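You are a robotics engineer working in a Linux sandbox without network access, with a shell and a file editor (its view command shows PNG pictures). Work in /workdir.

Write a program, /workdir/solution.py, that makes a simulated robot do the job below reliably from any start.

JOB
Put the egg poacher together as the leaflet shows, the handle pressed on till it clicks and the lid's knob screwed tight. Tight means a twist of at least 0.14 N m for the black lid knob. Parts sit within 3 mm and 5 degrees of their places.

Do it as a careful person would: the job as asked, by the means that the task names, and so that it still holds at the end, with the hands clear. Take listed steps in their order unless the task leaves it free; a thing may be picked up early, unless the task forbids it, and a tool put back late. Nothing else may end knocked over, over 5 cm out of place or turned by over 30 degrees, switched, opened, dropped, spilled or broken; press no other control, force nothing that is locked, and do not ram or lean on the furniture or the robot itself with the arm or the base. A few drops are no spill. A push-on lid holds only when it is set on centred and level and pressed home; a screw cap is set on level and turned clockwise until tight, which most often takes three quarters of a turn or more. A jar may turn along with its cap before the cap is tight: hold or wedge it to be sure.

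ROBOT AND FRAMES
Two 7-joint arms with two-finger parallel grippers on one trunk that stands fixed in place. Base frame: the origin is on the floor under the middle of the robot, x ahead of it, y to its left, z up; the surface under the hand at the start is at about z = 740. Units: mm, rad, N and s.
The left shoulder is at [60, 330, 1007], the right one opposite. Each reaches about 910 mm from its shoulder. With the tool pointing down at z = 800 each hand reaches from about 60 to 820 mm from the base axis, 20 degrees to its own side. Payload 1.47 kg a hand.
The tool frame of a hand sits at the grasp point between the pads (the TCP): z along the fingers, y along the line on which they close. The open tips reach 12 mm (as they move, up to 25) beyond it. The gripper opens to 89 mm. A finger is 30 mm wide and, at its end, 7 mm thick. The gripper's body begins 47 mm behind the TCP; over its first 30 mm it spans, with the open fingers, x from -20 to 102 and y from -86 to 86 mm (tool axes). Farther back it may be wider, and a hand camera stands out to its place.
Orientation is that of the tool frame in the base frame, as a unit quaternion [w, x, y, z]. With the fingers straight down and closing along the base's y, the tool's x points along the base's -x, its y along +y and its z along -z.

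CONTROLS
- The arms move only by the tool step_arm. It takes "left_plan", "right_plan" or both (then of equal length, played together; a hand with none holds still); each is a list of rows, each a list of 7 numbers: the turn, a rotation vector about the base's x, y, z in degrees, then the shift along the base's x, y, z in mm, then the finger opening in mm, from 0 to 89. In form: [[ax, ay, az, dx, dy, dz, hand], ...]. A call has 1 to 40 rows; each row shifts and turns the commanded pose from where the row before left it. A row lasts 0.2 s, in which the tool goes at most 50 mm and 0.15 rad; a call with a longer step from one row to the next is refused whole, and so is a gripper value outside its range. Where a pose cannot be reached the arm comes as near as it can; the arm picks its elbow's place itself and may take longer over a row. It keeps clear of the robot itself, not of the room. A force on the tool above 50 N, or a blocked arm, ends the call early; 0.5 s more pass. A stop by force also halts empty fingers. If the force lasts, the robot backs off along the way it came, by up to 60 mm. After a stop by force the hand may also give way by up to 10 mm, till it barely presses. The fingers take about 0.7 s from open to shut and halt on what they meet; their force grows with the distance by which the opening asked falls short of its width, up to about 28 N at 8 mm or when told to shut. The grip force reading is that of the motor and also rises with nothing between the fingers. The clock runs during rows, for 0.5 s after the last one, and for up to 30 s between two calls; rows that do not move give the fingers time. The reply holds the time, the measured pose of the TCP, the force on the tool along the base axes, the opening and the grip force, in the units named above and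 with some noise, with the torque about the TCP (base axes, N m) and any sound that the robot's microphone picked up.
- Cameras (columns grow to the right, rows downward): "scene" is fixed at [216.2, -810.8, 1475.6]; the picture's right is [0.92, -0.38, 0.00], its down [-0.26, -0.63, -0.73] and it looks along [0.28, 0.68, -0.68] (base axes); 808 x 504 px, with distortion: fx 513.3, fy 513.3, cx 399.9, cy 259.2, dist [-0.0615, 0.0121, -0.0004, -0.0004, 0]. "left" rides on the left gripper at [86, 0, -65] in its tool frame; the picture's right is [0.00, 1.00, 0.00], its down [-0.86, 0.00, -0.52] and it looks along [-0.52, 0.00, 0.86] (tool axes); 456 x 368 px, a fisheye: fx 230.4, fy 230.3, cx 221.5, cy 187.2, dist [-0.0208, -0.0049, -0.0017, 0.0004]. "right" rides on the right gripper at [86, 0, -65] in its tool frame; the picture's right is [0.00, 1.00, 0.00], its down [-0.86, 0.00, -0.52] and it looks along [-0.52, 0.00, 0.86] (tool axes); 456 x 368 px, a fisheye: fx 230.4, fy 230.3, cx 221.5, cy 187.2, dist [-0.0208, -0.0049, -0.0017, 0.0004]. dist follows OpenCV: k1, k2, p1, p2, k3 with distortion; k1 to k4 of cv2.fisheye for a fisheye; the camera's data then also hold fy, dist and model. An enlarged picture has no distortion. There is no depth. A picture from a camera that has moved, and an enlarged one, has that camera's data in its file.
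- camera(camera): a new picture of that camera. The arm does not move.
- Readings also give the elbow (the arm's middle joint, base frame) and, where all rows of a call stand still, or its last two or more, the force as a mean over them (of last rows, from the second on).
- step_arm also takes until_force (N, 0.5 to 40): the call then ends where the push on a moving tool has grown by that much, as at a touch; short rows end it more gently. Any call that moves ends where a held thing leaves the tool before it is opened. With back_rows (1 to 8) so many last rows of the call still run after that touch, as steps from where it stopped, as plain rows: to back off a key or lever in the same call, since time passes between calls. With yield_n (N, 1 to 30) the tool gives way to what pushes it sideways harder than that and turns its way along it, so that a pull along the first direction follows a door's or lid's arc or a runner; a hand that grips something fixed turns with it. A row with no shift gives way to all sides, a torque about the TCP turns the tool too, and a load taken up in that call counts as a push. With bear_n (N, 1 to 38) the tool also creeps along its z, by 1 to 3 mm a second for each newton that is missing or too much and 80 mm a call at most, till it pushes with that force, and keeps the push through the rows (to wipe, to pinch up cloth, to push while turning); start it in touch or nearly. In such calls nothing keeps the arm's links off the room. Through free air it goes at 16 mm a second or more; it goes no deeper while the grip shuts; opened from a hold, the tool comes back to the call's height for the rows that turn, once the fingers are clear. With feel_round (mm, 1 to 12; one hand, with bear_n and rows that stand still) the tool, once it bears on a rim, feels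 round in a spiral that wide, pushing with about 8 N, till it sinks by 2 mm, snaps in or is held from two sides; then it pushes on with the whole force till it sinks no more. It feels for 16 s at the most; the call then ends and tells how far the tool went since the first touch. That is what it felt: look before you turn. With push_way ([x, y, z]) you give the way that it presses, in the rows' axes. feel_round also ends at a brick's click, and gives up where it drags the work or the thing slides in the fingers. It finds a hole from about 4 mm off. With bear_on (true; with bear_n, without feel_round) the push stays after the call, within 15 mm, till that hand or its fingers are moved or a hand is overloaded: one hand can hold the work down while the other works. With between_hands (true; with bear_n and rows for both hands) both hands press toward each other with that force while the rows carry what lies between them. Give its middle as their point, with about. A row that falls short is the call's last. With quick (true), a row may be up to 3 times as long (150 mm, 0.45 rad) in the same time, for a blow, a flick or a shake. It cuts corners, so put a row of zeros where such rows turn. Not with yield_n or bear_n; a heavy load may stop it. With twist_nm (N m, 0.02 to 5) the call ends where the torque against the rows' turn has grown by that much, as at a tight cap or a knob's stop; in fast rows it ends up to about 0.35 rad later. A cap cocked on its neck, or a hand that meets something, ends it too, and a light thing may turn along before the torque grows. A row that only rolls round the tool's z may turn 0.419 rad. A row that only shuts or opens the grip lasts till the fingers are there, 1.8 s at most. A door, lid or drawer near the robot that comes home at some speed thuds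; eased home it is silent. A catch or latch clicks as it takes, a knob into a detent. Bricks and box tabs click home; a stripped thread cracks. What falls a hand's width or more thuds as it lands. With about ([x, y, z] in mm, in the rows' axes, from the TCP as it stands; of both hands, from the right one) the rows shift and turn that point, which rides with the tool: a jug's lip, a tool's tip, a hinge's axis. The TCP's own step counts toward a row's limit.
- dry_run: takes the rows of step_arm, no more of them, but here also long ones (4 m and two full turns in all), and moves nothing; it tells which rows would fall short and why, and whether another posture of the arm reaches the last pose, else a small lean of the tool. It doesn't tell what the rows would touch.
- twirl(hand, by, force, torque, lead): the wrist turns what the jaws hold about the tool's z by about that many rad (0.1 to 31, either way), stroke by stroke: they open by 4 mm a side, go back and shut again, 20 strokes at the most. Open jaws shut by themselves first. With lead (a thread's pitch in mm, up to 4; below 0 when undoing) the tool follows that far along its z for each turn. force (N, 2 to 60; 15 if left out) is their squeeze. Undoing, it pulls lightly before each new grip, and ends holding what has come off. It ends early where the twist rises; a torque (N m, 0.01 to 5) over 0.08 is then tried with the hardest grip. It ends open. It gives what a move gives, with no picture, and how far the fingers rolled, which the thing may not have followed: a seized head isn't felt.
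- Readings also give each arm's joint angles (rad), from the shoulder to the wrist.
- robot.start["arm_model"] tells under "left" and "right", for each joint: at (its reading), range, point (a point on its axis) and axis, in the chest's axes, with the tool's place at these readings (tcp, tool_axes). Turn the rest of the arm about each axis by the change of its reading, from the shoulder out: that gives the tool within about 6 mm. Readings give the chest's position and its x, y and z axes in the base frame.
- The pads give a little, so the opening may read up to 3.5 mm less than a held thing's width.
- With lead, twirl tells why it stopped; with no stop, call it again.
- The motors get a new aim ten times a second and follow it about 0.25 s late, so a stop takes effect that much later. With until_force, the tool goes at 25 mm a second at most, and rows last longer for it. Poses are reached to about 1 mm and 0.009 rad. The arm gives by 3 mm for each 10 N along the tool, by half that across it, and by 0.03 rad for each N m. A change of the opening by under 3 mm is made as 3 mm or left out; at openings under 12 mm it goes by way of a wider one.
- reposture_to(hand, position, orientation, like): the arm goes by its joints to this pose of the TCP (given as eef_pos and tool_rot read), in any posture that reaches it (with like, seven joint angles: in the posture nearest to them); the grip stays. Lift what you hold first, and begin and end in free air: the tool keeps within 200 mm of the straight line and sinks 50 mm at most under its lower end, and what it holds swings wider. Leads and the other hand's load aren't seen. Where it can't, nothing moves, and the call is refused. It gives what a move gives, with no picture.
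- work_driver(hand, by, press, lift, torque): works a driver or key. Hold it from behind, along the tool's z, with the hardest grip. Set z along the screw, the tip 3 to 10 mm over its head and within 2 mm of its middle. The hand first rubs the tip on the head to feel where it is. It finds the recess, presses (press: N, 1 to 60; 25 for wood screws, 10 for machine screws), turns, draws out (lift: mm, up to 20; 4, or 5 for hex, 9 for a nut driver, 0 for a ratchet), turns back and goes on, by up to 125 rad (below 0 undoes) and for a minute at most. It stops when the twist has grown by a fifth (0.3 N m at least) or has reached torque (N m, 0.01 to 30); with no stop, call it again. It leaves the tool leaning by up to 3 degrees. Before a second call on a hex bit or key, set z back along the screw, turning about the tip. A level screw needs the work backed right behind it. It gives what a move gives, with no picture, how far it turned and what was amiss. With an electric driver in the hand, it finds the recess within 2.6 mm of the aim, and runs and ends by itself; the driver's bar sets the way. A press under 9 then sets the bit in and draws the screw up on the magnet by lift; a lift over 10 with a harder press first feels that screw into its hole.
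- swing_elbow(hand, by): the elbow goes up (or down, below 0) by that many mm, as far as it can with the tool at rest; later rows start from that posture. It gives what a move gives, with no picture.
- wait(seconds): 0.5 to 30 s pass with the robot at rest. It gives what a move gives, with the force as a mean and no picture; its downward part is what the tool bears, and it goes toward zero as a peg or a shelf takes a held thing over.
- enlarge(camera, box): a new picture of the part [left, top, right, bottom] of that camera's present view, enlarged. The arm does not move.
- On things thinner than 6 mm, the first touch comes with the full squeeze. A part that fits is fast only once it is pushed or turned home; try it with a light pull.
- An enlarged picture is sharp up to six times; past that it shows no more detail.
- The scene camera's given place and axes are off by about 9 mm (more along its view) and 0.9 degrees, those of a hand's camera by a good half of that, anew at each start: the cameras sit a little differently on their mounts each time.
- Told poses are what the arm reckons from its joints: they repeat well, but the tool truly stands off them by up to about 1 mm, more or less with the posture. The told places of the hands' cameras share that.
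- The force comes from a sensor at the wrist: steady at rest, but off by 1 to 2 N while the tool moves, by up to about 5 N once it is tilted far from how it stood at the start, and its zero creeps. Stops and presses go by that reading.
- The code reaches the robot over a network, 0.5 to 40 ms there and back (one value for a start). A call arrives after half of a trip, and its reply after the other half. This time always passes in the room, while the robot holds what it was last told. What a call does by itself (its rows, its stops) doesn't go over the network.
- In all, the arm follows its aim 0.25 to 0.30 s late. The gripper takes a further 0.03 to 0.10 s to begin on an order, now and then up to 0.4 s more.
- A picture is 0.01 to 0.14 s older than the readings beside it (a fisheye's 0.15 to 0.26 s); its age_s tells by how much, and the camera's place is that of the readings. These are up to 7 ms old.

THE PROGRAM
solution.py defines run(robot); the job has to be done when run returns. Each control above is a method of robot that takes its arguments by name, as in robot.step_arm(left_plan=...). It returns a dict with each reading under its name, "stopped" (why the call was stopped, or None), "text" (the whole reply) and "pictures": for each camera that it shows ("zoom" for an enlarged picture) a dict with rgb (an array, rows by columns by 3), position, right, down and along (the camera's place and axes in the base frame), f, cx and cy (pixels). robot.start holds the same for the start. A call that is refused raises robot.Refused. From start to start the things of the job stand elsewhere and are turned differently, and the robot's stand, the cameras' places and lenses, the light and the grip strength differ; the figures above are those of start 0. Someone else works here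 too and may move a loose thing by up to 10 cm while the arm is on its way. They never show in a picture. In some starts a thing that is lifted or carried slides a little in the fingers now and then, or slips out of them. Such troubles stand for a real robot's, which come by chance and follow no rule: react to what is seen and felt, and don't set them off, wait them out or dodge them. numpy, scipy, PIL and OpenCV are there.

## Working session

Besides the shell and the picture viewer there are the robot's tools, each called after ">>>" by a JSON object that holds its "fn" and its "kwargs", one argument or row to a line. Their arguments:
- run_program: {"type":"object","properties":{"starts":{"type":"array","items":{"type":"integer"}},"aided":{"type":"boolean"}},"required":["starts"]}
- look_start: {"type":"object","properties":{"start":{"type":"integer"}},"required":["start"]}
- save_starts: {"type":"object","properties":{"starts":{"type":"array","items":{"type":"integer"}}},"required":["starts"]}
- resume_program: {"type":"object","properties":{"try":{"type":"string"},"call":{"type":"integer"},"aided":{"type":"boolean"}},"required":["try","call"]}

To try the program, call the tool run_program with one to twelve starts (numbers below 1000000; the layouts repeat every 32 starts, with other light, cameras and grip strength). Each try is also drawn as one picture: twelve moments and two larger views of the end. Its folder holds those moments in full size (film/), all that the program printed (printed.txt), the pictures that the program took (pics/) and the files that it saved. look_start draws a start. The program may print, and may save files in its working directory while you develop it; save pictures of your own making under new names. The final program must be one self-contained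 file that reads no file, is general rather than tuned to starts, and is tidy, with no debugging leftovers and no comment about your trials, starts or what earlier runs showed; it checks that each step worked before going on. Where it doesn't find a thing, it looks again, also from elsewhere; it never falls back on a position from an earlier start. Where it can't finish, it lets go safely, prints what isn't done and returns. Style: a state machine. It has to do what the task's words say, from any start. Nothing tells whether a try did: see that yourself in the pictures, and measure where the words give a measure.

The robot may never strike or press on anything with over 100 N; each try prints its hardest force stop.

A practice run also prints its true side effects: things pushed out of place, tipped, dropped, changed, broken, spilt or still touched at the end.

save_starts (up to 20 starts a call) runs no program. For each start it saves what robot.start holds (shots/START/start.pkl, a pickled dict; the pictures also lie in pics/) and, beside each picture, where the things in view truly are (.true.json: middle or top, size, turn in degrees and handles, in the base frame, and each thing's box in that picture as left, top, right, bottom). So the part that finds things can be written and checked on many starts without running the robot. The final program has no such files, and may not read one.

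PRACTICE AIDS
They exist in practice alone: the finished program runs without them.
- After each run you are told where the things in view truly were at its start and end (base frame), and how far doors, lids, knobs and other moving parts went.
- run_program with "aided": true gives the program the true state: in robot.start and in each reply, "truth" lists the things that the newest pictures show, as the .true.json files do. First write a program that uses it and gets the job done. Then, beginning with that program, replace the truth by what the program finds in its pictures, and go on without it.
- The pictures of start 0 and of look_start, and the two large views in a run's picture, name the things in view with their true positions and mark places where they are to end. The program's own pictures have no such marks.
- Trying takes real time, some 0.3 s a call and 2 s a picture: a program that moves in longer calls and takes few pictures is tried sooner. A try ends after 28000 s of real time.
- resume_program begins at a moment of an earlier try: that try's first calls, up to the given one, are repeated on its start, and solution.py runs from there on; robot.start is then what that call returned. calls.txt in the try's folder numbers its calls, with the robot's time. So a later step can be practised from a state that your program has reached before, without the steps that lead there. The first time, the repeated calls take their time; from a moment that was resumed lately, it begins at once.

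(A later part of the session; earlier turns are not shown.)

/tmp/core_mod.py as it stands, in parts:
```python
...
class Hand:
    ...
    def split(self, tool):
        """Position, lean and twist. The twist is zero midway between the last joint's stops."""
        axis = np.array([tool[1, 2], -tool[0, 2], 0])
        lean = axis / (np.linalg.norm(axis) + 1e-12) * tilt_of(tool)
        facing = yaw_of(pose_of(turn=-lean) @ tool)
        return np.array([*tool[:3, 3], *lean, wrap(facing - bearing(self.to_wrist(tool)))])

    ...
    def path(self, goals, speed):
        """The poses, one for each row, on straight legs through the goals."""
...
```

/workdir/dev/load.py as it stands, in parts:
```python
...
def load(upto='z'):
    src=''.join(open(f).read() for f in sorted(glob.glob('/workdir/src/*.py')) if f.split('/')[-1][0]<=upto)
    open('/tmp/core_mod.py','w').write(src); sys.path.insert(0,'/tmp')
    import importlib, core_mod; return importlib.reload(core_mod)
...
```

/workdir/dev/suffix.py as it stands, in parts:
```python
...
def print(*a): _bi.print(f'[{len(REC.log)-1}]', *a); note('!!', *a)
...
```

```bash
cd /workdir; grep -H "not where it was expected" runs/0[0-2]*/notes.txt runs/03[0-3]*/printed.txt | cut -c1-170 | head -70
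```

```text
runs/018_start1/notes.txt:[100] !! SEAT_RACK: the rack is not where it was expected
runs/018_start1/notes.txt:[194] !! SEAT_CUP: the cup is not where it was expected
runs/018_start1/notes.txt:[302] !! SET_KNOB: the pan is not where it was expected
runs/018_start5/notes.txt:[114] !! SEAT_CUP: the cup is not where it was expected
runs/018_start5/notes.txt:[190] !! SEAT_CUP: the cup is not where it was expected
runs/019_start2/notes.txt:[136] !! SEAT_RACK: the rack is not where it was expected
runs/019_start2/notes.txt:[140] !! RECOVER: the rack is not where it was expected
runs/019_start2/notes.txt:[143] !! RECOVER: the rack is not where it was expected
runs/019_start2/notes.txt:[146] !! RECOVER: the rack is not where it was expected
runs/019_start2/notes.txt:[149] !! RECOVER: the rack is not where it was expected
runs/019_start4/notes.txt:[172] !! SEAT_CUP: the cup is not where it was expected
runs/019_start4/notes.txt:[322] !! RECOVER: the cup is not where it was expected
runs/019_start7/notes.txt:[238] !! SEAT_LID: the lid is not where it was expected
runs/019_start7/notes.txt:[269] !! SEAT_LID: the lid is not where it was expected
runs/019_start9/notes.txt:[268] !! SEAT_CUP: the cup is not where it was expected
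runs/020_start12/notes.txt:[292] !! SEAT_LID: the pan is not where it was expected
runs/020_start12/notes.txt:[339] !! SEAT_LID: the pan is not where it was expected
runs/020_start12/notes.txt:[387] !! SEAT_LID: the pan is not where it was expected
runs/020_start12/notes.txt:[435] !! SEAT_LID: the pan is not where it was expected
runs/020_start12/notes.txt:[484] !! SEAT_LID: the pan is not where it was expected
runs/020_start12/notes.txt:[533] !! SEAT_LID: the pan is not where it was expected
runs/020_start12/notes.txt:[582] !! SEAT_LID: the pan is not where it was expected
runs/020_start12/notes.txt:[631] !! SEAT_LID: the pan is not where it was expected
runs/020_start12/notes.txt:[681] !! SEAT_LID: the pan is not where it was expected
runs/020_start12/notes.txt:[731] !! SEAT_LID: the pan is not where it was expected
runs/020_start12/notes.txt:[781] !! SEAT_LID: the pan is not where it was expected
runs/020_start13/notes.txt:[427] !! SCREW_KNOB: the lid is not where it was expected
runs/020_start14/notes.txt:[330] !! SCREW_KNOB: the lid is not where it was expected
runs/020_start15/notes.txt:[268] !! CHECK_SEAT: the lid is not where it was expected
runs/020_start4/notes.txt:[271] !! CHECK_SEAT: the lid is not where it was expected
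runs/021_start38/notes.txt:[162] !! SEAT_CUP: the cup is not where it was expected
runs/021_start41/notes.txt:[317] !! SEAT_CUP: the cup is not where it was expected
runs/022_start11/notes.txt:[230] !! SEAT_LID: the lid is not where it was expected
runs/022_start2/notes.txt:[305] !! SET_KNOB: the knob is not where it was expected
runs/022_start2/notes.txt:[333] !! SET_KNOB: the knob is not where it was expected
runs/022_start2/notes.txt:[363] !! SET_KNOB: the knob is not where it was expected
runs/022_start44/notes.txt:[156] !! SEAT_CUP: the cup is not where it was expected
runs/022_start45/notes.txt:[279] !! SET_KNOB: the knob is not where it was expected
runs/022_start46/notes.txt:[262] !! SEAT_CUP: the cup is not where it was expected
runs/022_start64/notes.txt:[262] !! SET_KNOB: the knob is not where it was expected
runs/024_start0/notes.txt:[318] !! SEAT_CUP: the cup is not where it was expected
runs/024_start0/notes.txt:[327] !! SEAT_CUP: the cup is not where it was expected
runs/024_start5/notes.txt:[158] !! STAND_UP: the rack is not where it was expected
runs/024_start5/notes.txt:[194] !! STAND_UP: the rack is not where it was expected
runs/024_start5/notes.txt:[230] !! STAND_UP: the rack is not where it was expected
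runs/024_start6/notes.txt:[160] !! STAND_UP: the rack is not where it was expected
runs/024_start6/notes.txt:[196] !! STAND_UP: the rack is not where it was expected
runs/024_start6/notes.txt:[231] !! STAND_UP: the rack is not where it was expected
runs/025_start0/notes.txt:[224] !! SEAT_CUP: the cup is not where it was expected
runs/025_start0/notes.txt:[273] !! SEAT_CUP: the cup is not where it was expected
runs/025_start0/notes.txt:[540] !! SET_KNOB: the knob is not where it was expected
runs/025_start0/notes.txt:[641] !! SET_KNOB: the knob is not where it was expected
runs/025_start1/notes.txt:[246] !! SEAT_CUP: the cup is not where it was expected
runs/025_start1/notes.txt:[292] !! SEAT_CUP: the cup is not where it was expected
runs/025_start1/notes.txt:[624] !! SET_KNOB: the knob is not where it was expected
runs/025_start1/notes.txt:[727] !! SET_KNOB: the knob is not where it was expected
runs/025_start1/notes.txt:[780] !! SET_KNOB: the knob is not where it was expected
runs/025_start3/notes.txt:[310] !! SEAT_CUP: the cup is not where it was expected
runs/025_start3/notes.txt:[317] !! STAND_UP: the cup is not where it was expected
runs/025_start3/notes.txt:[355] !! SEAT_CUP: the cup is not where it was expected
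runs/025_start3/notes.txt:[360] !! STAND_UP: the cup is not where it was expected
runs/025_start3/notes.txt:[396] !! SEAT_CUP: the cup is not where it was expected
runs/025_start5/notes.txt:[273] !! SEAT_CUP: the cup is not where it was expected
runs/025_start5/notes.txt:[548] !! SET_KNOB: the knob is not where it was expected
runs/025_start5/notes.txt:[650] !! SET_KNOB: the knob is not where it was expected
runs/025_start6/notes.txt:[441] !! SEAT_CUP: the cup is not where it was expected
runs/025_start6/notes.txt:[687] !! SEAT_LID: the lid is not where it was expected
runs/025_start6/notes.txt:[692] !! STAND_UP: the lid is not where it was expected
runs/025_start6/notes.txt:[789] !! SET_KNOB: the knob is not where it was expected
runs/025_start6/notes.txt:[889] !! SET_KNOB: the knob is not where it was expected
```

```bash
cd /workdir/dev; cat > t_jumps.py <<'EOF'
import sys,glob,pickle,numpy as np,os
for run in sorted(sum((glob.glob('/workdir/runs/'+g) for g in sys.argv[1:]),[])):
    if not os.path.exists(run+'/log.pkl'): continue
    log=pickle.load(open(run+'/log.pkl','rb')); last={}; rd=None; out=[]; gripped=[]
    for i,(n,k,r) in enumerate(log):
        if 'left_eef_pos' in r:
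            rd=r
            for h in ('left','right'):
                if r[h+'_grip_force']>8 or r[h+'_eef_pos'][2]<800: gripped.append((i,np.array(r[h+'_eef_pos'])))
        if r.get('pictures') and r.get('truth'):
            T=r['truth']
            for name in {t['name'] for t in T}:
                ts=[t for t in T if t['name']==name]
                if 'cup' in name and 'rack' not in name:
                    known=last.setdefault(name,[])
                    for t in ts:
                        c=np.array(t['centre'])
                        if i<30:
                            if not any(np.linalg.norm(c-p)<10 for p in known): known.append(c)
                        elif not any(np.linalg.norm(c-p)<10 for p in known):
                            if c[2]<763 and not any(np.linalg.norm((g-c)[:2])<60 for j,g in gripped[-60:]):
                                out.append(f'cup@{i} {min(np.linalg.norm(c-p) for p in known):.0f}mm')
                            known.append(c)
                    continue
                c=np.array(ts[0]['centre'])
                if name in last:
                    j,p=last[name]
                    if np.linalg.norm((c-p)[:2])>15 and not any(j<=jj<=i and np.linalg.norm((g-p)[:2])<(100 if 'pan' not in name or 'handle' in name else 0) for jj,g in gripped) and abs(c[2]-p[2])<2:
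                        out.append(f"{name.split()[-1]}@{j}-{i} {np.linalg.norm(c-p):.0f}mm turn {ts[0]['yaw']-last[name+'y']:.0f}")
                last[name]=(i,c); last[name+'y']=ts[0]['yaw']
    if out: print(os.path.basename(run),out)
EOF
python3 t_jumps.py '02[1289]*' '030*' '03[5-7]*' | cut -c1-200
```

```text
021_start32 ['handle@73-75 102mm turn 0']
021_start33 ['handle@74-76 101mm turn 0']
021_start34 ['handle@76-78 101mm turn -1']
021_start35 ['knob@72-75 419mm turn 30', 'handle@135-137 102mm turn 0']
021_start36 ['handle@75-77 100mm turn 0', 'knob@304-307 393mm turn -60']
021_start37 ['handle@74-76 100mm turn 1']
021_start38 ['handle@75-77 100mm turn 0', 'cup@162 84mm']
021_start39 ['handle@74-76 101mm turn 0']
021_start40 ['handle@72-74 99mm turn 0', 'knob@275-279 502mm turn -30']
021_start41 ['handle@73-75 83mm turn 0', 'cup@317 62mm']
021_start42 ['handle@78-80 100mm turn 0']
022_start11 ['lid@227-230 85mm turn 2']
022_start2 ['handle@74-76 100mm turn 0']
022_start44 ['handle@74-76 100mm turn -360', 'cup@156 89mm']
022_start45 ['handle@67-70 496mm turn 56', 'knob@275-279 91mm turn 5']
022_start46 ['knob@70-73 372mm turn 0', 'cup@262 55mm']
022_start47 ['handle@73-75 99mm turn -1']
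022_start64 ['handle@74-76 100mm turn 1', 'knob@258-262 66mm turn -13']
022_start65 ['handle@72-74 99mm turn -1']
022_start66 ['handle@74-76 101mm turn 0']
028_start67 ['knob@70-73 419mm turn 30', 'handle@96-98 100mm turn 0']
028_start68 ['handle@74-76 100mm turn 0', 'lid@134-138 78mm turn 1', 'knob@328-331 393mm turn -57']
028_start69 ['handle@73-75 101mm turn 0']
028_start70 ['handle@75-77 100mm turn 0']
028_start71 ['handle@73-75 101mm turn 0']
028_start72 ['handle@73-75 100mm turn 0', 'knob@284-287 502mm turn -30']
028_start74 ['handle@77-79 101mm turn 0']
028_start76 ['handle@73-75 100mm turn 0']
028_start78 ['knob@67-70 370mm turn 0', 'cup@252 54mm']
029_start100 ['knob@458-461 394mm turn -60']
029_start101 ['handle@73-75 100mm turn 0']
029_start102 ['handle@74-76 101mm turn 0', 'lid@136-140 86mm turn 0']
029_start103 ['handle@73-75 101mm turn 0']
029_start46 ['knob@70-73 371mm turn -2']
029_start73 ['handle@80-82 82mm turn 0']
029_start79 ['handle@74-76 100mm turn 0', 'knob@280-284 90mm turn -3']
029_start96 ['handle@115-117 100mm turn -1']
029_start97 ['handle@74-76 100mm turn 0']
029_start98 ['handle@75-77 101mm turn 0', 'lid@151-158 64mm turn 1']
029_start99 ['knob@68-71 421mm turn 29', 'handle@94-96 101mm turn 0']
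030_start104 ['handle@72-74 98mm turn -1', 'lid@282-285 88mm turn 1', 'knob@353-357 501mm turn -31']
030_start106 ['handle@62-67 72mm turn 0', 'handle@106-109 601mm turn 10', 'handle@133-135 100mm turn 1']
030_start108 ['handle@72-74 102mm turn 1']
030_start109 ['handle@66-69 495mm turn 56']
030_start110 ['knob@69-72 369mm turn 0']
030_start111 ['handle@73-75 100mm turn 0']
030_start138 ['handle@76-78 100mm turn 0']
030_start141 ['handle@68-71 496mm turn 56']
030_start77 ['handle@67-70 495mm turn 56']
035_start14 ['cup@100 109mm']
035_start15 ['cup@146 233mm', 'cup@233 127mm']
035_start2 ['cup@100 244mm']
035_start7 ['pan@63-66 59mm turn -2', 'cup@160 123mm']
035_start9 ['cup@100 74mm', 'cup@141 206mm']
036_start10 ['handle@482-485 191mm turn 271']
036_start4 ['handle@397-400 320mm turn 118', 'handle@419-421 101mm turn 0']
036_start8 ['handle@525-527 100mm turn 0']
036_start9 ['handle@452-455 401mm turn 82']
037_start12 ['cup@102 84mm']
037_start14 ['cup@138 90mm']
037_start5 ['pan@61-64 97mm turn 2']
037_start9 ['cup@101 85mm']
```

```bash
cd /workdir; for s in 0 9 14; do echo "#### $s"; grep -v "map \[" runs/037_start$s/notes.txt | tail -42 | cut -c1-190; done
```

```text
#### 0
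[80] rack off by [0.9 0. ]
[80] == SEAT_CUP
[84]   fit#8 inspect cup q 0.95 n 299 moved [-0.  0.  0.] [ 0.   0.  -0.6] err [-0.   0.8  0.6] yaw 0.4
[84] cup direct 0.2 left f180 p0 a0 s0 -> [545. -29.] yaw 174
[87]   fit#9 measure_pan pan q 0.96 n 220 moved [-1.   2.7  0. ] [0.  0.  0.4] err [0.9 2.5 0. ] yaw 0.4
[90]   fit#10 confirm cup q 0.89 n 302 moved [0.2 0.2 0. ] [0. 0. 0.] err [0.  0.6 0.6] yaw 0.4
[95]   fit#11 measure_load cup q 0.82 n 273 moved [-0.3 -0.3 -1.1] [ 0.   0.2 -0. ] err [ 0.3  1.5 -1.1] yaw 0.4
[97] !! SEAT_CUP: TEST cup 4
[97] == RECOVER
[99] == SURVEY
[122] tilted [('black poaching cup', [545.0, -25.0, 792.0], 34)]
[124]   fit#12 measure_pan pan q 0.97 n 219 moved [ 0.4 -2.2  0. ] [0.  0.  0.9] err [-0.8  0.6  0. ] yaw -0.1
[126]   fit#13 measure_seated cup q 0.17 n 299 moved [ 0.1 -0.1  0. ] [ 0.   0.  -0.3] err [110.9 -13.8 -10.4] yaw 152.6 tilt 34/0
[128]   fit#14 measure_seated cup q 0.19 n 299 moved [-0. -0.  0.] [ 0.   0.  -0.2] err [ 60.4  41.8 -10.4] yaw 134.6 tilt 34/0
[130]   fit#15 measure_seated cup q 0.30 n 299 moved [ 0.2 -0.1  0. ] [ 0.   0.  -1.2] err [ -0.2   0.5 -10.4] yaw -19.4 tilt 34/0
[132]   fit#16 measure_seated cup q 0.17 n 299 moved [0.  0.1 0. ] [0.  0.  0.2] err [ 45.1 -66.5 -10.4] yaw 60.0 tilt 34/0
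[132] astray cup 0.62 (array([530., -15., 768.]), 25, 'err [-8.   4.1 -4.8] yaw 146.0 tilt 34/25')
[132] == STAND_UP
[142]   fit#17 inspect_doubtful cup q 0.80 n 1199 moved [ 0. -0.  0.] [-0.  -0.2 -8.9] err [-1.2  0.3  0. ] yaw -0.7 tilt 34/34
[142] rests as cup 0 [543. -12. 774.] 34 
[142] cup off by [21.4 34.5]
[151] == CHECK_SEAT
[154]   fit#18 measure_seated cup q 0.30 n 299 moved [-0. -0.  0.] [ 0.   0.  -0.4] err [  2.1   2.2 -10.4] yaw -42.1 tilt 32/0
[154] !! CHECK_SEAT: the cup is not where it was expected
[154] == RECOVER
[155] == STAND_UP
[169]   fit#19 inspect_doubtful cup q 0.81 n 1202 moved [ 0. -0.  0.] [ -0.   -0.2 -10. ] err [-0.6  0.7  0.4] yaw -0.0 tilt 32/32
[169] rests as cup 0 [544. -14. 774.] 32 
[169] cup off by [20.2 32.2]
[178] == CHECK_SEAT
[181]   fit#20 measure_seated cup q 0.31 n 299 moved [-0.1 -0.   0. ] [ 0.   0.  -0.6] err [ -0.2   2.1 -10.4] yaw 8.4 tilt 32/0
[181] !! CHECK_SEAT: the cup is not where it was expected
[181] == RECOVER
[182] == STAND_UP
[197]   fit#21 inspect_doubtful cup q 0.79 n 1205 moved [ 0. -0.  0.] [ -0.   -0.2 -10.3] err [-1.1  0.5  0.3] yaw -0.1 tilt 32/32
[197] rests as cup 0 [544. -14. 774.] 32 
[197] cup off by [20.  32.1]
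[205] == CHECK_SEAT
[208]   fit#22 measure_seated cup q 0.29 n 299 moved [-0.2  0.   0. ] [0.  0.  0.6] err [ -0.6   1.7 -10.4] yaw -164.5 tilt 32/0
[208] !! CHECK_SEAT: the cup is not where it was expected
[211] !! Not done: 4 of the cups are not in
[211] !! end; cpu 91
#### 9
[315] tilted []
[315] == SEAT_CUP
[317]   fit#35 inspect cup q 1.00 n 298 moved [-0.  0.  0.] [0.  0.  0.1] err [-0.5 -1.5  0.6] yaw 0.1
[317] cup direct 1.0 left f180 p0 a0 s0 -> [594. -83.] yaw 173
[324]   fit#36 measure_pan pan q 0.93 n 215 moved [-0.  -0.2  0. ] [0.  0.  0.8] err [ 1.  -1.3  0. ] yaw -0.2
[326]   fit#37 confirm cup q 0.96 n 256 moved [-0.3 -1.3  0. ] [0. 0. 0.] err [ 0.7 -0.9  0.6] yaw 0.1
[331]   fit#38 measure_load cup q 0.92 n 272 moved [-0.7 -0.6 -0.8] [-0.2  0.9  0.3] err [ 1.3 -0.7 -0.7] yaw 0.5 tilt 1/1
[333] !! SEAT_CUP: TEST cup 1
[333] == RECOVER
[334] == SURVEY
[358] tilted [('black poaching cup', [590.0, -82.0, 796.0], 67)]
[360]   fit#39 measure_pan pan q 0.97 n 220 moved [-1.6 -0.9  0. ] [0.  0.  0.5] err [-0.6 -0.6  0. ] yaw -0.5
[362]   fit#40 measure_seated cup q 0.17 n 298 moved [0.  0.1 0. ] [0.  0.  0.5] err [112.9 -12.7 -14.4] yaw -136.0 tilt 67/0
[364]   fit#41 measure_seated cup q 0.20 n 299 moved [-0.4  0.1  0. ] [0.  0.  0.2] err [ 60.8  43.1 -14.4] yaw -136.2 tilt 67/0
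[366]   fit#42 measure_seated cup q 0.28 n 299 moved [ 0.  -0.1  0. ] [ 0.   0.  -0.8] err [  4.   -3.1 -14.4] yaw 84.7 tilt 67/0
[369]   fit#43 measure_seated cup q 0.15 n 299 moved [0.1 0.1 0. ] [0.  0.  0.2] err [ 50.5 -59.2 -14.4] yaw 139.8 tilt 67/0
[369] astray cup 0.6 (array([575., -80., 768.]), 25, 'err [-6.4 -1.1 -8.8] yaw -177.0 tilt 67/25')
[369] == STAND_UP
[382]   fit#44 inspect_doubtful cup q 0.74 n 581 moved [ 0.2  0.  -0.1] [0.2 0.1 9.2] err [-0.4 -0.7 -1.4] yaw -2.1 tilt 67/68
[382] rests as cup 0 [571. -75. 786.] 68 
[382] cup off by [34.7 69.7]
[390] == CHECK_SEAT
[392]   fit#45 measure_seated cup q 0.28 n 299 moved [ 0. -0.  0.] [ 0.   0.  -0.9] err [  4.8  -2.7 -13.4] yaw 77.1 tilt 67/0
[392] !! CHECK_SEAT: the cup is not where it was expected
[392] == RECOVER
[392] == STAND_UP
[407]   fit#46 inspect_doubtful cup q 0.76 n 573 moved [ 0.2 -0.  -0. ] [  0.4  -0.2 -11.5] err [-0.6  0.2 -0.6] yaw -3.1 tilt 67/68
[407] rests as cup 0 [571. -75. 786.] 68 
[407] cup off by [34.6 69.8]
[416] == CHECK_SEAT
[418]   fit#47 measure_seated cup q 0.27 n 299 moved [0. 0. 0.] [0.  0.  0.5] err [  4.8  -3.6 -13.4] yaw 75.3 tilt 68/0
[418] !! CHECK_SEAT: the cup is not where it was expected
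[418] == RECOVER
[418] == STAND_UP
[431]   fit#48 inspect_doubtful cup q 0.79 n 568 moved [ 0.  -0.1  0. ] [  0.1  -0.  -11.1] err [-0.6 -0.7 -0.9] yaw -2.7 tilt 68/68
[431] rests as cup 0 [571. -75. 786.] 68 
[431] cup off by [34.4 69.6]
[440] == CHECK_SEAT
[442]   fit#49 measure_seated cup q 0.27 n 298 moved [ 0.  -0.1  0. ] [ 0.   0.  -1.2] err [  4.5  -2.8 -13.4] yaw -78.9 tilt 68/0
[442] !! CHECK_SEAT: the cup is not where it was expected
[444] !! Not done: 4 of the cups are not in
[444] !! end; cpu 161
#### 14
[351] tilted []
[351] == SEAT_CUP
[354]   fit#35 inspect cup q 1.00 n 298 moved [-0.  0.  0.] [ 0.   0.  -1.4] err [0.7 1.1 0.6] yaw 0.6
[354] cup direct 0.1 right f180 p0 a0 s0 -> [528.  73.] yaw 177
[356]   fit#36 measure_pan pan q 0.92 n 217 moved [-2.  -0.1  0. ] [0.  0.  0.2] err [0.7 1.1 0. ] yaw 0.2
[358]   fit#37 confirm cup q 0.88 n 301 moved [-0.3  0.1  0. ] [ 0.   0.  -0.1] err [1.  1.  0.6] yaw 0.5
[363]   fit#38 measure_load cup q 0.75 n 253 moved [-0.  -0.5 -0.6] [-0.1  0.   0.1] err [ 1.2  1.4 -1. ] yaw 0.7
[365] !! SEAT_CUP: TEST cup 0
[365] == RECOVER
[366] == SURVEY
[391] tilted [('black poaching cup', [523.0, 71.0, 792.0], 36)]
[395]   fit#39 measure_pan pan q 0.91 n 219 moved [-0.3 -2.9  0. ] [0.  0.  0.1] err [-0.2 -2.1  0. ] yaw 0.1
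[397]   fit#40 measure_seated cup q 0.18 n 299 moved [ 0.1 -0.1  0. ] [0.  0.  0.1] err [-44.4 -77.8  20.6] yaw -14.7
[399]   fit#41 measure_seated cup q 0.17 n 298 moved [-0.1  0.1  0. ] [0.  0.  0.3] err [ 59.   53.6 -10.4] yaw -79.6 tilt 36/0
[402]   fit#42 measure_seated cup q 0.37 n 298 moved [0.5 0.2 0. ] [0.  0.  0.8] err [ -0.1  -2.9 -10.4] yaw -43.0 tilt 36/0
[404]   fit#43 measure_seated cup q 0.17 n 299 moved [-0.  0.  0.] [0. 0. 0.] err [ 55.  -59.9 -10.4] yaw 76.1 tilt 36/0
[404] astray cup 0.74 (array([510.,  65., 768.]), 25, 'err [-6.  -0.1 -4.8] yaw -130.0 tilt 36/25')
[404] == STAND_UP
[415]   fit#44 inspect_doubtful cup q 0.70 n 1154 moved [0.1 0.  0.1] [-0.  -0.3 13.8] err [-0.4 -1.6 -0.1] yaw 0.6 tilt 36/36
[415] rests as cup 0 [513.  62. 774.] 36 
[415] cup off by [21.9 36.2]
[422] == CHECK_SEAT
[425]   fit#45 measure_seated cup q 0.33 n 298 moved [0.3 0.1 0. ] [ 0.   0.  -0.5] err [  0.6  -3.5 -10.4] yaw -46.9 tilt 31/0
[425] !! CHECK_SEAT: the cup is not where it was expected
[425] == RECOVER
[425] == STAND_UP
[436]   fit#46 inspect_doubtful cup q 0.72 n 1162 moved [ 0.1 -0.   0.1] [-0.1 -0.2 -7.9] err [ 0.4 -1.6 -0.1] yaw 0.6 tilt 31/32
[436] rests as cup 0 [515.  62. 774.] 32 
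[436] cup off by [19.8 31.8]
[443] == CHECK_SEAT
[446]   fit#47 measure_seated cup q 0.28 n 298 moved [ 0.2 -0.1  0. ] [ 0.   0.  -0.3] err [  0.6  -3.4 -10.4] yaw -44.7 tilt 31/0
[446] !! CHECK_SEAT: the cup is not where it was expected
[446] == RECOVER
[446] == STAND_UP
[457]   fit#48 inspect_doubtful cup q 0.73 n 1162 moved [0.1 0.  0. ] [-0.  -0.2 -7.8] err [ 0.5 -1.8 -0.1] yaw 0.8 tilt 31/31
[457] rests as cup 0 [515.  62. 773.] 31 
[457] cup off by [19.6 31. ]
[464] == CHECK_SEAT
[467]   fit#49 measure_seated cup q 0.37 n 298 moved [ 0.2 -0.1  0. ] [ 0.   0.  -0.6] err [  0.1  -3.8 -10.4] yaw -45.7 tilt 30/0
[467] !! CHECK_SEAT: the cup is not where it was expected
[469] !! Not done: 4 of the cups are not in
[469] !! end; cpu 144
```

```bash
cd /workdir/dev; cat t_log.py; python3 t_log.py 037_start0 142 152 left; python3 t_log.py 037_start0 142 152 right | tail -8; python3 fits.py 037_start0:17 037_start9:44 037_start14:44 -c 4 -s 0.8
```

```text
import sys,pickle,numpy as np
from load import *
C=load()
np.set_printoptions(precision=2,suppress=True,linewidth=220)
log=pickle.load(open(f'/workdir/runs/{sys.argv[1]}/log.pkl','rb'))
a,b=int(sys.argv[2]),int(sys.argv[3]); hn=sys.argv[4]
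for i in range(a,b):
    n,k,r=log[i]
    if 'refused' in r: print(i,n,'REFUSED',r['refused'],np.round(k.get(hn+'_plan',[[0]])[0],1)); continue
    if hn+'_eef_pos' not in r: print(i,n); continue
    class R: start=None
    h=C.Hand(R,hn,r)
    print(i,n,{kk:(len(v) if isinstance(v,list) else v) for kk,v in k.items()},h.pose[:3,3].round(),'tw',round(h.twist(h.pose)),'tilt',round(C.tilt_of(h.pose)),'q',np.degrees(h.read('joint angles')).round(),'elb',h.read('elbow').round(), 'str',round(h.stretch(h.pose)),[k for k in r if 'reach' in k][:1] and 'SHORT', r.get('stopped') or '')
142 enlarge
143 step_arm {'left_plan': 1} [ 470.  370. 1030.] tw 0 tilt 0 q [ 61. -26. -56. 119. -21.  77.  19.] elb [  49.  438. 1284.] str 432 [] 
144 step_arm {'right_plan': 12} [ 470.  371. 1030.] tw 0 tilt 0 q [ 61. -26. -56. 119. -21.  77.  19.] elb [  49.  438. 1284.] str 431 [] 
145 step_arm {'right_plan': 13} [ 470.  370. 1030.] tw 0 tilt 0 q [ 61. -26. -56. 119. -21.  77.  19.] elb [  49.  438. 1284.] str 431 [] 
146 swing_elbow {'hand': 'left', 'by': 100} [ 470.  370. 1030.] tw 0 tilt 0 q [ 41. -17. -41. 120. -12.  74.  10.] elb [  44.  389. 1298.] str 431 SHORT 
147 step_arm {'left_plan': 12} [529.  76. 925.] tw -42 tilt 0 q [ 53.  16. -28. 106.   8.  60. -48.] elb [ 154.  244. 1276.] str 486 [] 
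148 step_arm {'left_plan': 6} [543.  -5. 866.] tw -53 tilt 0 q [ 54.  30. -23.  96.  13.  57. -62.] elb [ 189.  190. 1236.] str 523 [] 
149 step_arm {'left_plan': 22, 'until_force': 8} [545.  -4. 838.] tw -53 tilt 1 q [ 53.  32. -21.  97.  14.  53. -62.] elb [ 195.  185. 1230.] str 517 [] stopped in row 11 (left hand): the force on the tool changed by as much as was asked; the commanded pose now lies on the row's line, as far along as the tool got
150 step_arm {'left_plan': 6} [544.  -4. 894.] tw -53 tilt 1 q [ 53.  28. -22.  94.  11.  60. -60.] elb [ 184.  199. 1244.] str 527 [] 
151 step_arm {'left_plan': 1} [544.  -4. 894.] tw -53 tilt 0 q [ 53.  28. -22.  94.  12.  60. -60.] elb [ 185.  199. 1243.] str 529 [] 
144 step_arm {'right_plan': 12} [ 490. -196.  960.] tw 54 tilt 0 q [ 22.  -3.  -4. 122.  -1.  62. -54.] elb [  96. -320. 1302.] str 425 [] 
145 step_arm {'right_plan': 13} [ 470. -370. 1031.] tw 0 tilt 0 q [  6. -13. -11. 120.  -3.  72.   2.] elb [  43. -342. 1304.] str 430 [] 
146 swing_elbow {'hand': 'left', 'by': 100} [ 470. -370. 1031.] tw 0 tilt 0 q [  6. -13. -11. 120.  -3.  72.   2.] elb [  43. -342. 1304.] str 430 SHORT 
147 step_arm {'left_plan': 12} [ 470. -370. 1031.] tw 0 tilt 0 q [  6. -13. -11. 120.  -3.  72.   2.] elb [  43. -342. 1304.] str 430 [] 
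148 step_arm {'left_plan': 6} [ 470. -370. 1031.] tw 0 tilt 0 q [  6. -13. -11. 120.  -3.  72.   2.] elb [  43. -342. 1304.] str 430 [] 
149 step_arm {'left_plan': 22, 'until_force': 8} [ 470. -370. 1031.] tw 0 tilt 0 q [  6. -13. -11. 120.  -3.  72.   2.] elb [  43. -342. 1304.] str 430 [] stopped in row 11 (left hand): the force on the tool changed by as much as was asked; the commanded pose now lies on the row's line, as far along as the tool got
150 step_arm {'left_plan': 6} [ 470. -370. 1031.] tw 0 tilt 0 q [  6. -13. -11. 120.  -3.  72.   2.] elb [  43. -342. 1304.] str 430 [] 
151 step_arm {'left_plan': 1} [ 470. -370. 1031.] tw 0 tilt 0 q [  6. -13. -11. 120.  -3.  72.   2.] elb [  43. -342. 1304.] str 430 [] 
```

View /tmp/m.png

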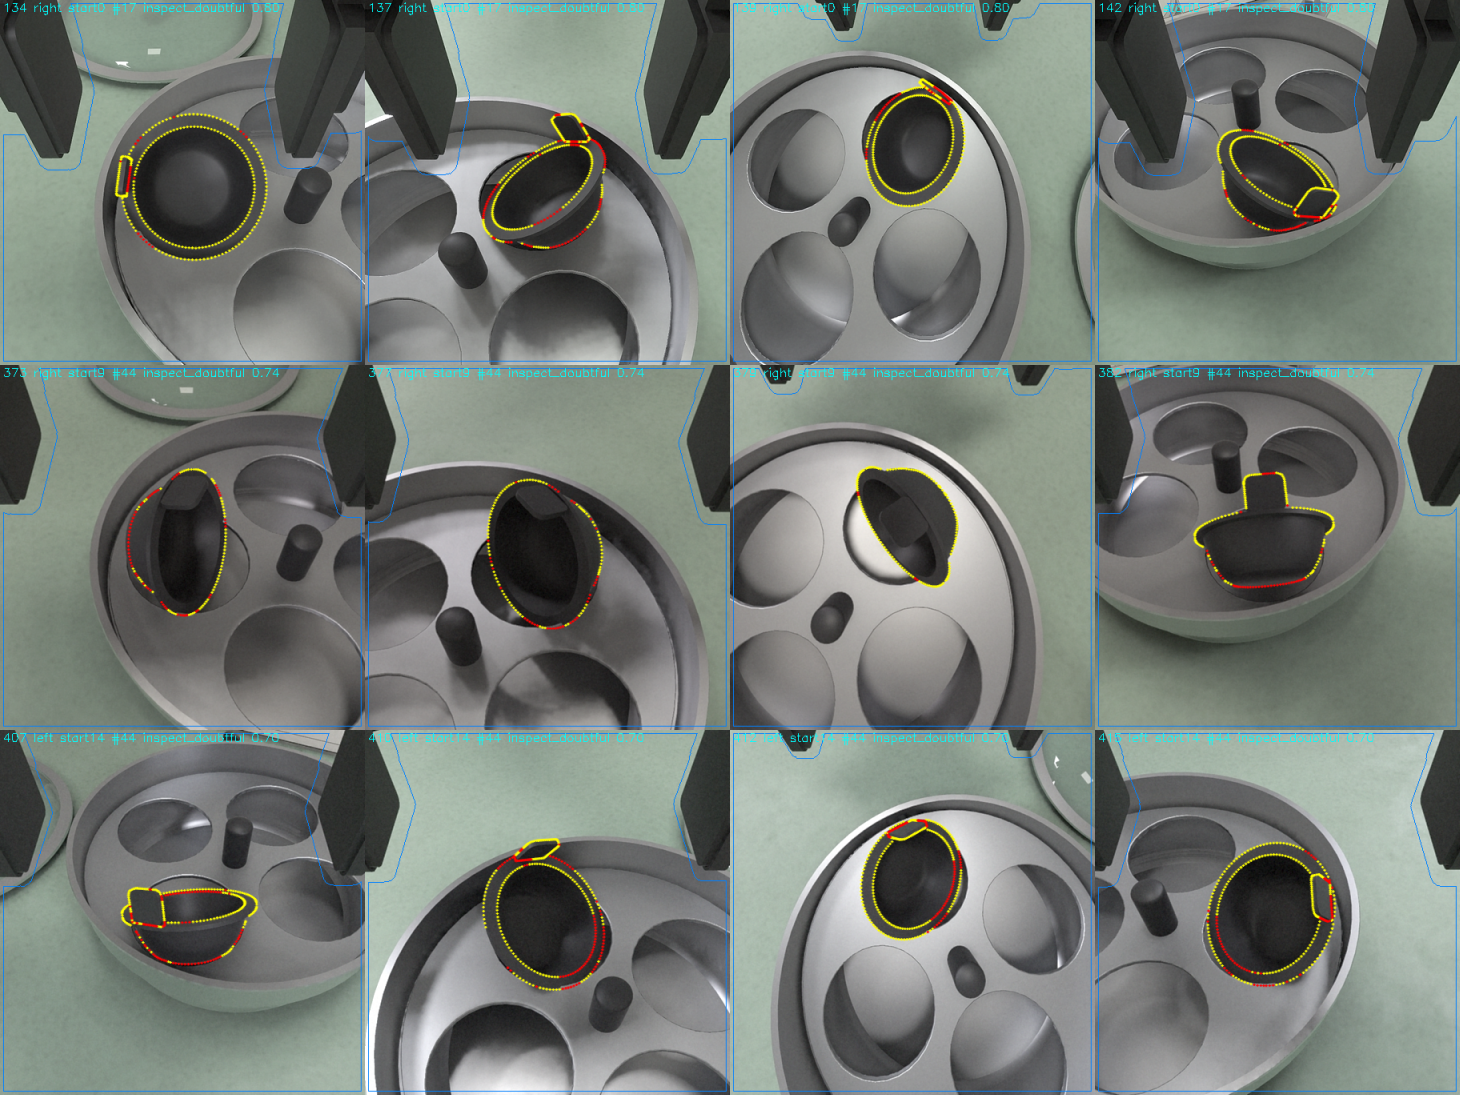

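```bash
cd /workdir; for s in 7 12; do echo "#### $s"; grep -v "map \[" runs/037_start$s/notes.txt | grep -v "measure_seated\|measure_pan" | tail -34 | cut -c1-170; done;  grep -B12 -A3 "STAND_UP: the cup is not" runs/037_start2/notes.txt runs/037_start9/notes.txt | grep "astray\|doubtful\|tilted" | cut -c1-200
```

```text
#### 7
[308]   fit#37 measure_load cup q 0.91 n 254 moved [-1.1 -0.4 -1.3] [ 0.1  1.2 -0.1] err [-0.6  1.8 -0.9] yaw -0.4 tilt 1/1
[310] !! SEAT_CUP: TEST cup 2
[310] == RECOVER
[312] == SURVEY
[335] tilted [('black poaching cup', [483.0, -6.0, 775.0], 90)]
[347] astray cup 0.38 (array([505., -85., 768.]), 25, 'err [ 30.6 -75.9  12.2] yaw -29.0 tilt 90/25')
[347] == STAND_UP
[359]   fit#43 inspect_doubtful cup q 0.45 n 434 moved [-0.3 -0.3  0.1] [-0.6  0.6 -1.1] err [ 40.6 -69.5   0.4] yaw 56.3 tilt 90/21
[359] !! STAND_UP: the cup is not where it was expected
[359] == RECOVER
[359] == SURVEY
[385] tilted [('black poaching cup', [483.0, -6.0, 775.0], 90)]
[396] astray cup 0.37 (array([485.,  -5., 744.]), 13, 'err [ -1.7   4.1 -10.2] yaw 91.0 tilt 90/13')
[396] == STAND_UP
[408]   fit#49 inspect_doubtful cup q 0.86 n 551 moved [-0.   0.   0.1] [ 0.2 -0.3 14.5] err [ 0.8 -1.3 -0.6] yaw 0.0 tilt 90/90
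[408] rests as cup 1 [473.   2. 772.] 76 
[408] cup relay inf None
[408] !! STAND_UP: the cup has tumbled out of reach
[408] == RECOVER
[408] == SURVEY
[433] tilted [('black poaching cup', [483.0, -6.0, 775.0], 90)]
[444] astray cup 0.46 (array([ 590., -135.,  748.]), 25, 'err [  97.9 -129.    -7.8] yaw 131.0 tilt 90/25')
[444] == STAND_UP
[456]   fit#55 inspect_doubtful cup q 0.63 n 121 moved [-0. -0. -0.] [-0.   0.  -0.6] err [  95.  -123.8  -10.5] yaw -57.3 tilt 90/79
[456] rests as cup 1 [ 579. -117.  760.] 65 
[456] cup relay 1.3 right f180 p-10 a-7 s0 -> [399.  -1.] yaw -150
[459]   fit#56 confirm cup q 0.23 n 182 moved [ 0.5 -0.7  1.1] [-0.  0. -0.] err [  94.  -131.4   -6.3] yaw -139.5 tilt 90/65
[459] !! STAND_UP: the cup is not where it was expected
[459] == RECOVER
[459] == STAND_UP
[471]   fit#57 inspect_doubtful cup q 0.42 n 483 moved [0. 0. 0.] [ 0.  -0.   4.2] err [  92.2 -125.5    0.6] yaw 144.1 tilt 90/20
[471] !! STAND_UP: the cup is not where it was expected
[473] !! Not done: 4 of the cups are not in
[473] !! end; cpu 187
#### 12
[264]   fit#35 confirm_pan pan q 0.94 n 98 moved [-0.3  0.1  0. ] [ 0.  0. -0.] err [1.  0.2 0. ] yaw -0.4
[266] put at 3.0
[269] == CHECK_SEAT
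[271] cup off by [0.9 0.4]
[271] == SEAT_CUP
[276]   fit#37 inspect cup q 1.00 n 299 moved [-0. -0.  0.] [ 0.   0.  -0.2] err [-1.3 -0.3  0.6] yaw -0.2
[276] cup direct inf None
[276] cup relay 2.1 left f300 p20 a0 s0 -> [430. -60.] yaw 60
[279]   fit#38 confirm cup q 0.84 n 299 moved [-0.3  0.2  0. ] [0.  0.  0.1] err [-1.6 -0.5  0.6] yaw -0.1
[284]   fit#39 measure_load cup q 0.84 n 237 moved [-1.  -0.4 -1. ] [-0.5 -0.   0.3] err [-1.6 -0.8 -1. ] yaw 0.2 tilt 1/1
[286] !! SEAT_CUP: TEST cup 2
[286] == RECOVER
[288] == SURVEY
[312] tilted [('black poaching cup', [586.0, 68.0, 797.0], 20)]
[320] astray cup 0.5 (array([610.,  65., 808.]), 13, 'err [19.4 -4.7 31.8] yaw 138.0 tilt 20/13')
[320] == STAND_UP
[331]   fit#43 inspect_doubtful cup q 0.33 n 470 moved [ 0.   0.1 -0.1] [ 0.2 -0.1  1.5] err [ 7.6 -0.6 22.4] yaw -79.8 tilt 20/15
[331] !! STAND_UP: the cup is not where it was expected
[331] == RECOVER
[331] == SURVEY
[357] tilted [('black poaching cup', [586.0, 68.0, 797.0], 20)]
[366] astray cup 0.45 (array([555.,  35., 768.]), 25, 'err [-35.6 -40.9   6.2] yaw 106.0 tilt 0/25')
[366] == STAND_UP
[377]   fit#47 inspect_doubtful cup q 0.17 n 604 moved [-0.1 -0.3  0.2] [ 0.9 -0.8 -7.6] err [-48.5 -30.1  -6.3] yaw -97.7 tilt 0/81
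[377] !! STAND_UP: the cup is not where it was expected
[377] == RECOVER
[377] == SURVEY
[401] tilted [('black poaching cup', [586.0, 68.0, 797.0], 20)]
[410] astray cup 0.47 (array([570.,  40., 786.]), 19, 'err [-19.5 -34.1   9.1] yaw 178.0 tilt 20/19')
[410] == STAND_UP
[421]   fit#51 inspect_doubtful cup q 0.18 n 680 moved [ 0.2  0.1 -0. ] [ 0.1 -0.3 -4.7] err [-25.3 -18.7  14.4] yaw -170.7 tilt 20/80
[421] !! STAND_UP: the cup is not where it was expected
[424] !! Not done: 2 of the cups are not in
[424] !! end; cpu 146
runs/037_start2/notes.txt-[342] tilted [('black poaching cup', [538.0, -21.0, 815.0], 48)]
runs/037_start2/notes.txt-[351] astray cup 0.56 (array([550., -30., 812.]), 25, 'err [-39.   -8.9  50.2] yaw 133.0 tilt 0/25')
runs/037_start2/notes.txt-[363]   fit#40 inspect_doubtful cup q 0.18 n 539 moved [ 0.   0.6 -0.2] [0.7 0.6 0.7] err [-30.5  -1.8  65.1] yaw -38.9 tilt 0/47
runs/037_start2/notes.txt-[389] tilted [('black poaching cup', [455.0, -50.0, 769.0], 34)]
runs/037_start9/notes.txt-[267] tilted []
runs/037_start9/notes.txt-[278] astray cup 0.54 (array([565., -65., 806.]), 7, 'err [ 54.5 -23.1  66.3] yaw 25.0 tilt 0/7')
runs/037_start9/notes.txt-[290]   fit#34 inspect_doubtful cup q 0.22 n 629 moved [-0.3  0.4  0.2] [-0.2 -0.9  1.5] err [ 58.8 -23.3  47.7] yaw 129.3 tilt 0/74
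runs/037_start9/notes.txt-[315] tilted []
```

```bash
cd /workdir/dev; cat slips.py; python3 slips.py '02[0-9]*' | cut -c1-220; python3 slips.py '030*' | cut -c1-220;  python3 slips.py '03[1-7]*' | cut -c1-220
```

```text
"""slips.py RUNGLOB: what happened at each slip"""
import pickle,glob,sys,numpy as np,os
np.set_printoptions(precision=0,suppress=True,linewidth=200)
for d in sorted(sum([glob.glob('/workdir/runs/'+g) for g in sys.argv[1:]],[])):
    if not os.path.exists(d+'/log.pkl') or 'left the tool' not in open(d+'/printed.txt').read(): continue
    log=pickle.load(open(d+'/log.pkl','rb'))
    for i,(n,k,r) in enumerate(log):
        if r.get('stopped') and 'left the tool' in r['stopped']:
            h='left' if '(left' in r['stopped'] else 'right'
            j=max(j for j in range(i) if log[j][0]=='step_arm' and h+'_plan' in log[j][1] and len(log[j][1][h+'_plan'])==1 and not any(log[j][1][h+'_plan'][0][:6]))
            prev=next(x[2] for x in log[i-1::-1] if 'time_s' in x[2] and h+'_eef_pos' in x[2])
            rows=np.array(k[h+'_plan']); row=int(r['stopped'].split('row ')[1].split()[0]) if 'row ' in r['stopped'] else len(rows)
            print(d.split('/')[-1],i,h,'t',r['time_s'],'since grip',round(r['time_s']-log[j][2]['time_s'],1),'grip at',np.array(log[j][2][h+'_eef_pos']),'w',log[j][2][h+'_opening'],'now',np.array(r[h+'_eef_pos']),'op',r[h+'_opening'],'row',row,'/',len(rows),rows[row-1][:6], r.get('heard'))
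            p=np.array(r[h+'_eef_pos'][:2]); w=log[j][2][h+'_opening']
            key='rack' if w<20 else 'cup' if w>60 else 'knob' if w>33 else None
            for x in log[i+1:i+40]:
                T=[t for t in x[2].get('truth') or [] if x[2].get('pictures') and (key in t['name'] and (key!='cup' or 'rack' not in t['name']) if key else 'handle' in t['name'] or 'glass' in t['name'])]
                T=[t for t in T if np.linalg.norm(t['centre'][:2]-p)<170]
                if T:
                    t=min(T,key=lambda t:np.linalg.norm(t['centre'][:2]-p)); print('     ->',t['name'],np.array(t['centre']),'tilt',t['tilt'],'off',np.array(t['centre'][:2])-p); break
020_start11 70 right t 127.2 since grip 1.8 grip at [ 725. -368.  768.] w 26.1 now [ 725. -368.  831.] op 0.0 row 7 / 7 [0. 0. 0. 0. 0. 0.] None
     -> clip-on pan handle [ 775. -417.  749.] tilt 0 off [ 50. -49.]
020_start11 153 left t 280.2 since grip 1.4 grip at [ 499. -170.  770.] w 15.8 now [ 499. -170.  831.] op 0.0 row 5 / 7 [ 0.  0.  0.  0.  0. 12.] None
     -> cup rack [ 500. -171.  756.] tilt 0 off [ 1. -1.]
020_start11 195 left t 348.1 since grip 4.4 grip at [ 498. -170.  771.] w 15.8 now [608.  23. 856.] op 0.0 row 8 / 12 [ 0.  0.  5. 16. 29. -0.] None
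     -> cup rack [539. -96. 790.] tilt 22 off [ -69. -119.]
020_start13 67 right t 117.4 since grip 1.9 grip at [ 783. -316.  769.] w 27.4 now [ 783. -316.  832.] op 0.0 row 7 / 7 [0. 0. 0. 0. 0. 0.] None
     -> clip-on pan handle [ 834. -285.  749.] tilt 0 off [51. 31.]
020_start2 70 right t 123.9 since grip 1.7 grip at [ 710. -540.  768.] w 26.0 now [ 710. -541.  831.] op 0.0 row 7 / 7 [0. 0. 0. 0. 0. 0.] None
     -> clip-on pan handle [ 751. -492.  749.] tilt 0 off [41. 49.]
020_start2 209 left t 362.9 since grip 3.5 grip at [575. 448. 778.] w 72.0 now [569. 384. 866.] op 0.0 row 4 / 12 [  0.  -0.  -7.  -3. -31.  -0.] None
     -> black poaching cup [540. 541. 753.] tilt 166 off [-29. 157.]
021_start43 123 left t 215.8 since grip 3.8 grip at [ 501. -169.  771.] w 16.0 now [564. -55. 857.] op 0.0 row 6 / 12 [ 0.  0.  6. 16. 28. -0.] None
     -> cup rack [ 535. -117.  756.] tilt 0 off [-29. -62.]
022_start13 102 right t 174.5 since grip 1.4 grip at [ 843. -304.  771.] w 26.6 now [ 842. -304.  830.] op 20.0 row 5 / 7 [ 0.  0.  0.  0.  0. 12.] None
     -> clip-on pan handle [ 903. -262.  749.] tilt 0 off [61. 42.]
022_start2 276 right t 460.8 since grip 3.9 grip at [ 726. -357.  776.] w 37.5 now [ 678. -265.  907.] op 30.8 row 6 / 12 [  0.  -0.   1. -15.  28.  -0.] thud
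     -> black lid knob [ 838. -300.  756.] tilt 68 off [160. -35.]
022_start65 115 right t 205.6 since grip 1.7 grip at [ 533. -331.  772.] w 15.9 now [ 532. -330.  834.] op 3.6 row 7 / 7 [0. 0. 0. 0. 0. 0.] None
     -> cup rack [ 533. -328.  756.] tilt 0 off [1. 2.]
024_start7 428 left t 724.3 since grip 1.5 grip at [792. 220. 778.] w 69.5 now [792. 220. 840.] op 65.5 row 6 / 7 [0. 0. 0. 0. 0. 0.] None
     -> black poaching cup [805. 230. 761.] tilt 0 off [13. 10.]
025_start5 143 right t 254.6 since grip 1.8 grip at [324. 276. 779.] w 72.0 now [324. 277. 840.] op 65.5 row 7 / 7 [0. 0. 0. 0. 0. 0.] None
     -> black poaching cup [283. 287. 761.] tilt 0 off [-41.  10.]
025_start7 257 right t 453.8 since grip 9.9 grip at [ 455. -328.  778.] w 72.0 now [ 578. -135.  806.] op 66.5 row 16 / 29 [ 0.  0.  0.  0.  0. -1.] None
     -> black poaching cup [ 577. -134.  781.] tilt 0 off [-1.  1.]
025_start7 400 left t 694.9 since grip 1.9 grip at [792. 221. 778.] w 69.5 now [792. 221. 840.] op 65.5 row 7 / 7 [0. 0. 0. 0. 0. 0.] None
     -> black poaching cup [793. 184. 761.] tilt 0 off [  1. -37.]
025_start7 608 left t 1049.8 since grip 12.4 grip at [569.  27. 837.] w 25.5 now [402.  88. 807.] op 19.5 row 18 / 29 [ 0.  0.  0.  0.  0. -1.] None
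     -> glass poacher lid [401.  88. 766.] tilt 0 off [-1. -0.]
027_start10 115 right t 219.2 since grip 1.3 grip at [ 527. -427.  772.] w 16.0 now [ 527. -427.  829.] op 10.5 row 5 / 7 [ 0.  0.  0.  0.  0. 12.] None
     -> cup rack [ 527. -426.  756.] tilt 0 off [-0.  1.]
029_start100 71 right t 126.6 since grip 1.6 grip at [ 495. -533.  769.] w 26.0 now [ 494. -533.  831.] op 20.0 row 7 / 7 [0. 0. 0. 0. 0. 0.] None
     -> clip-on pan handle [ 435. -506.  749.] tilt 0 off [-60.  27.]
029_start100 111 right t 196.6 since grip 1.6 grip at [ 500. -529.  768.] w 26.0 now [ 499. -530.  830.] op 20.5 row 6 / 7 [0. 0. 0. 0. 0. 0.] None
     -> clip-on pan handle [ 441. -508.  749.] tilt 0 off [-58.  22.]
029_start100 254 left t 447.0 since grip 3.6 grip at [636. 494. 778.] w 71.9 now [635. 377. 865.] op 65.1 row 5 / 12 [ -0.  -0.  -4.  -0. -33.  -0.] None
     -> black poaching cup [556. 407. 753.] tilt 166 off [-79.  30.]
029_start96 72 right t 126.7 since grip 1.5 grip at [ 576. -546.  768.] w 26.1 now [ 576. -546.  831.] op 20.0 row 6 / 7 [0. 0. 0. 0. 0. 0.] None
     -> clip-on pan handle [ 520. -515.  749.] tilt 0 off [-56.  31.]
030_start104 251 left t 422.8 since grip 1.5 grip at [534. 214. 796.] w 25.6 now [534. 215. 853.] op 20.4 row 5 / 7 [ 0.  0.  0.  0.  0. 12.] None
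     -> glass poacher lid [536. 215. 766.] tilt 0 off [2. 0.]
030_start105 69 right t 123.7 since grip 1.4 grip at [ 493. -497.  769.] w 25.9 now [ 492. -498.  824.] op 19.6 row 5 / 7 [ 0.  0. -0.  0.  0. 12.] None
     -> clip-on pan handle [ 559. -513.  749.] tilt 0 off [ 66. -15.]
030_start105 326 left t 558.1 since grip 1.5 grip at [598. 182. 799.] w 25.5 now [598. 182. 861.] op 19.6 row 6 / 7 [0. 0. 0. 0. 0. 0.] None
     -> glass poacher lid [597. 182. 766.] tilt 0 off [-1. -0.]
030_start105 392 right t 663.9 since grip 3.9 grip at [ 738. -441.  777.] w 37.4 now [ 721. -375.  908.] op 31.4 row 6 / 12 [-0. -0.  4. -8. 32. -0.] thud
     -> black lid knob [ 740. -440.  754.] tilt 0 off [ 19. -65.]
030_start108 239 left t 420.6 since grip 2.0 grip at [870. 411. 776.] w 71.9 now [870. 411. 837.] op 65.2 row 7 / 7 [0. 0. 0. 0. 0. 0.] None
     -> black poaching cup [865. 435. 761.] tilt 0 off [-5. 24.]
032_start14 109 right t 190.5 since grip 1.7 grip at [ 677. -344.  768.] w 26.1 now [ 677. -344.  831.] op 20.0 row 7 / 7 [0. 0. 0. 0. 0. 0.] None
     -> clip-on pan handle [ 697. -401.  749.] tilt 0 off [ 20. -57.]
032_start2 114 right t 213.0 since grip 1.5 grip at [ 511. -347.  771.] w 16.1 now [ 511. -346.  833.] op 8.7 row 6 / 7 [0. 0. 0. 0. 0. 0.] None
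     -> cup rack [ 511. -344.  756.] tilt 0 off [0. 2.]
032_start5 72 right t 127.5 since grip 3.8 grip at [ 449. -483.  769.] w 25.9 now [ 535. -335.  841.] op 19.9 row 7 / 12 [ 0. -0.  0. 17. 29.  2.] None
     -> clip-on pan handle [ 530. -435.  749.] tilt 0 off [  -5. -100.]
035_start15 96 left t 169.5 since grip 3.4 grip at [374. 456. 777.] w 72.0 now [398. 388. 865.] op 64.8 row 4 / 17 [  0.   0.  -8.   8. -24.  -0.] None
     -> black poaching cup [403. 435. 761.] tilt 0 off [ 6. 47.]
036_start10 442 left t 811.3 since grip 4.2 grip at [ 356. -181.  769.] w 27.5 now [ 387. -123.  857.] op 20.1 row 8 / 12 [-0.  0.  7.  5.  9. -0.] None
     -> clip-on pan handle [ 376. -154.  749.] tilt 0 off [-11. -31.]
036_start11 237 left t 430.6 since grip 5.2 grip at [425. -17. 908.] w 26.4 now [437. 115. 935.] op 20.1 row 12 / 12 [ -7.   4.   0.   1.  15. -12.] thud
     -> clip-on pan handle [441.  67. 749.] tilt 180 off [  4. -48.]
036_start11 407 right t 737.5 since grip 4.4 grip at [798. -54. 775.] w 27.1 now [789. -52. 880.] op 18.5 row 3 / 12 [  0.   1.   1. -32.  12.  -2.] None
     -> clip-on pan handle [788. -76. 749.] tilt 0 off [ -1. -24.]
036_start11 451 right t 812.8 since grip 8.0 grip at [796. -83. 772.] w 27.1 now [785. -63. 877.] op 18.5 row 3 / 12 [  0.   1.   1. -30.  13.  -1.] None
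     -> clip-on pan handle [ 798. -100.  754.] tilt 90 off [ 13. -37.]
036_start13 407 right t 723.4 since grip 3.4 grip at [ 804. -115.  773.] w 27.4 now [ 799. -118.  887.] op 18.5 row 3 / 12 [ 0. -0. -0. -2. -1. 24.] None
     -> clip-on pan handle [ 796. -129.  749.] tilt 180 off [ -3. -11.]
036_start13 449 right t 792.3 since grip 6.9 grip at [ 802. -139.  772.] w 27.4 now [ 788. -124.  875.] op 18.5 row 3 / 12 [  1.   1.  -1. -31.  10.  -1.] None
     -> clip-on pan handle [ 819. -135.  754.] tilt 90 off [ 31. -11.]
037_start14 68 right t 120.8 since grip 1.3 grip at [ 574. -140.  771.] w 15.9 now [ 573. -140.  826.] op 8.7 row 5 / 7 [ 0.  0.  0.  0.  0. 12.] None
     -> cup rack [ 572. -141.  756.] tilt 0 off [-1. -1.]
```

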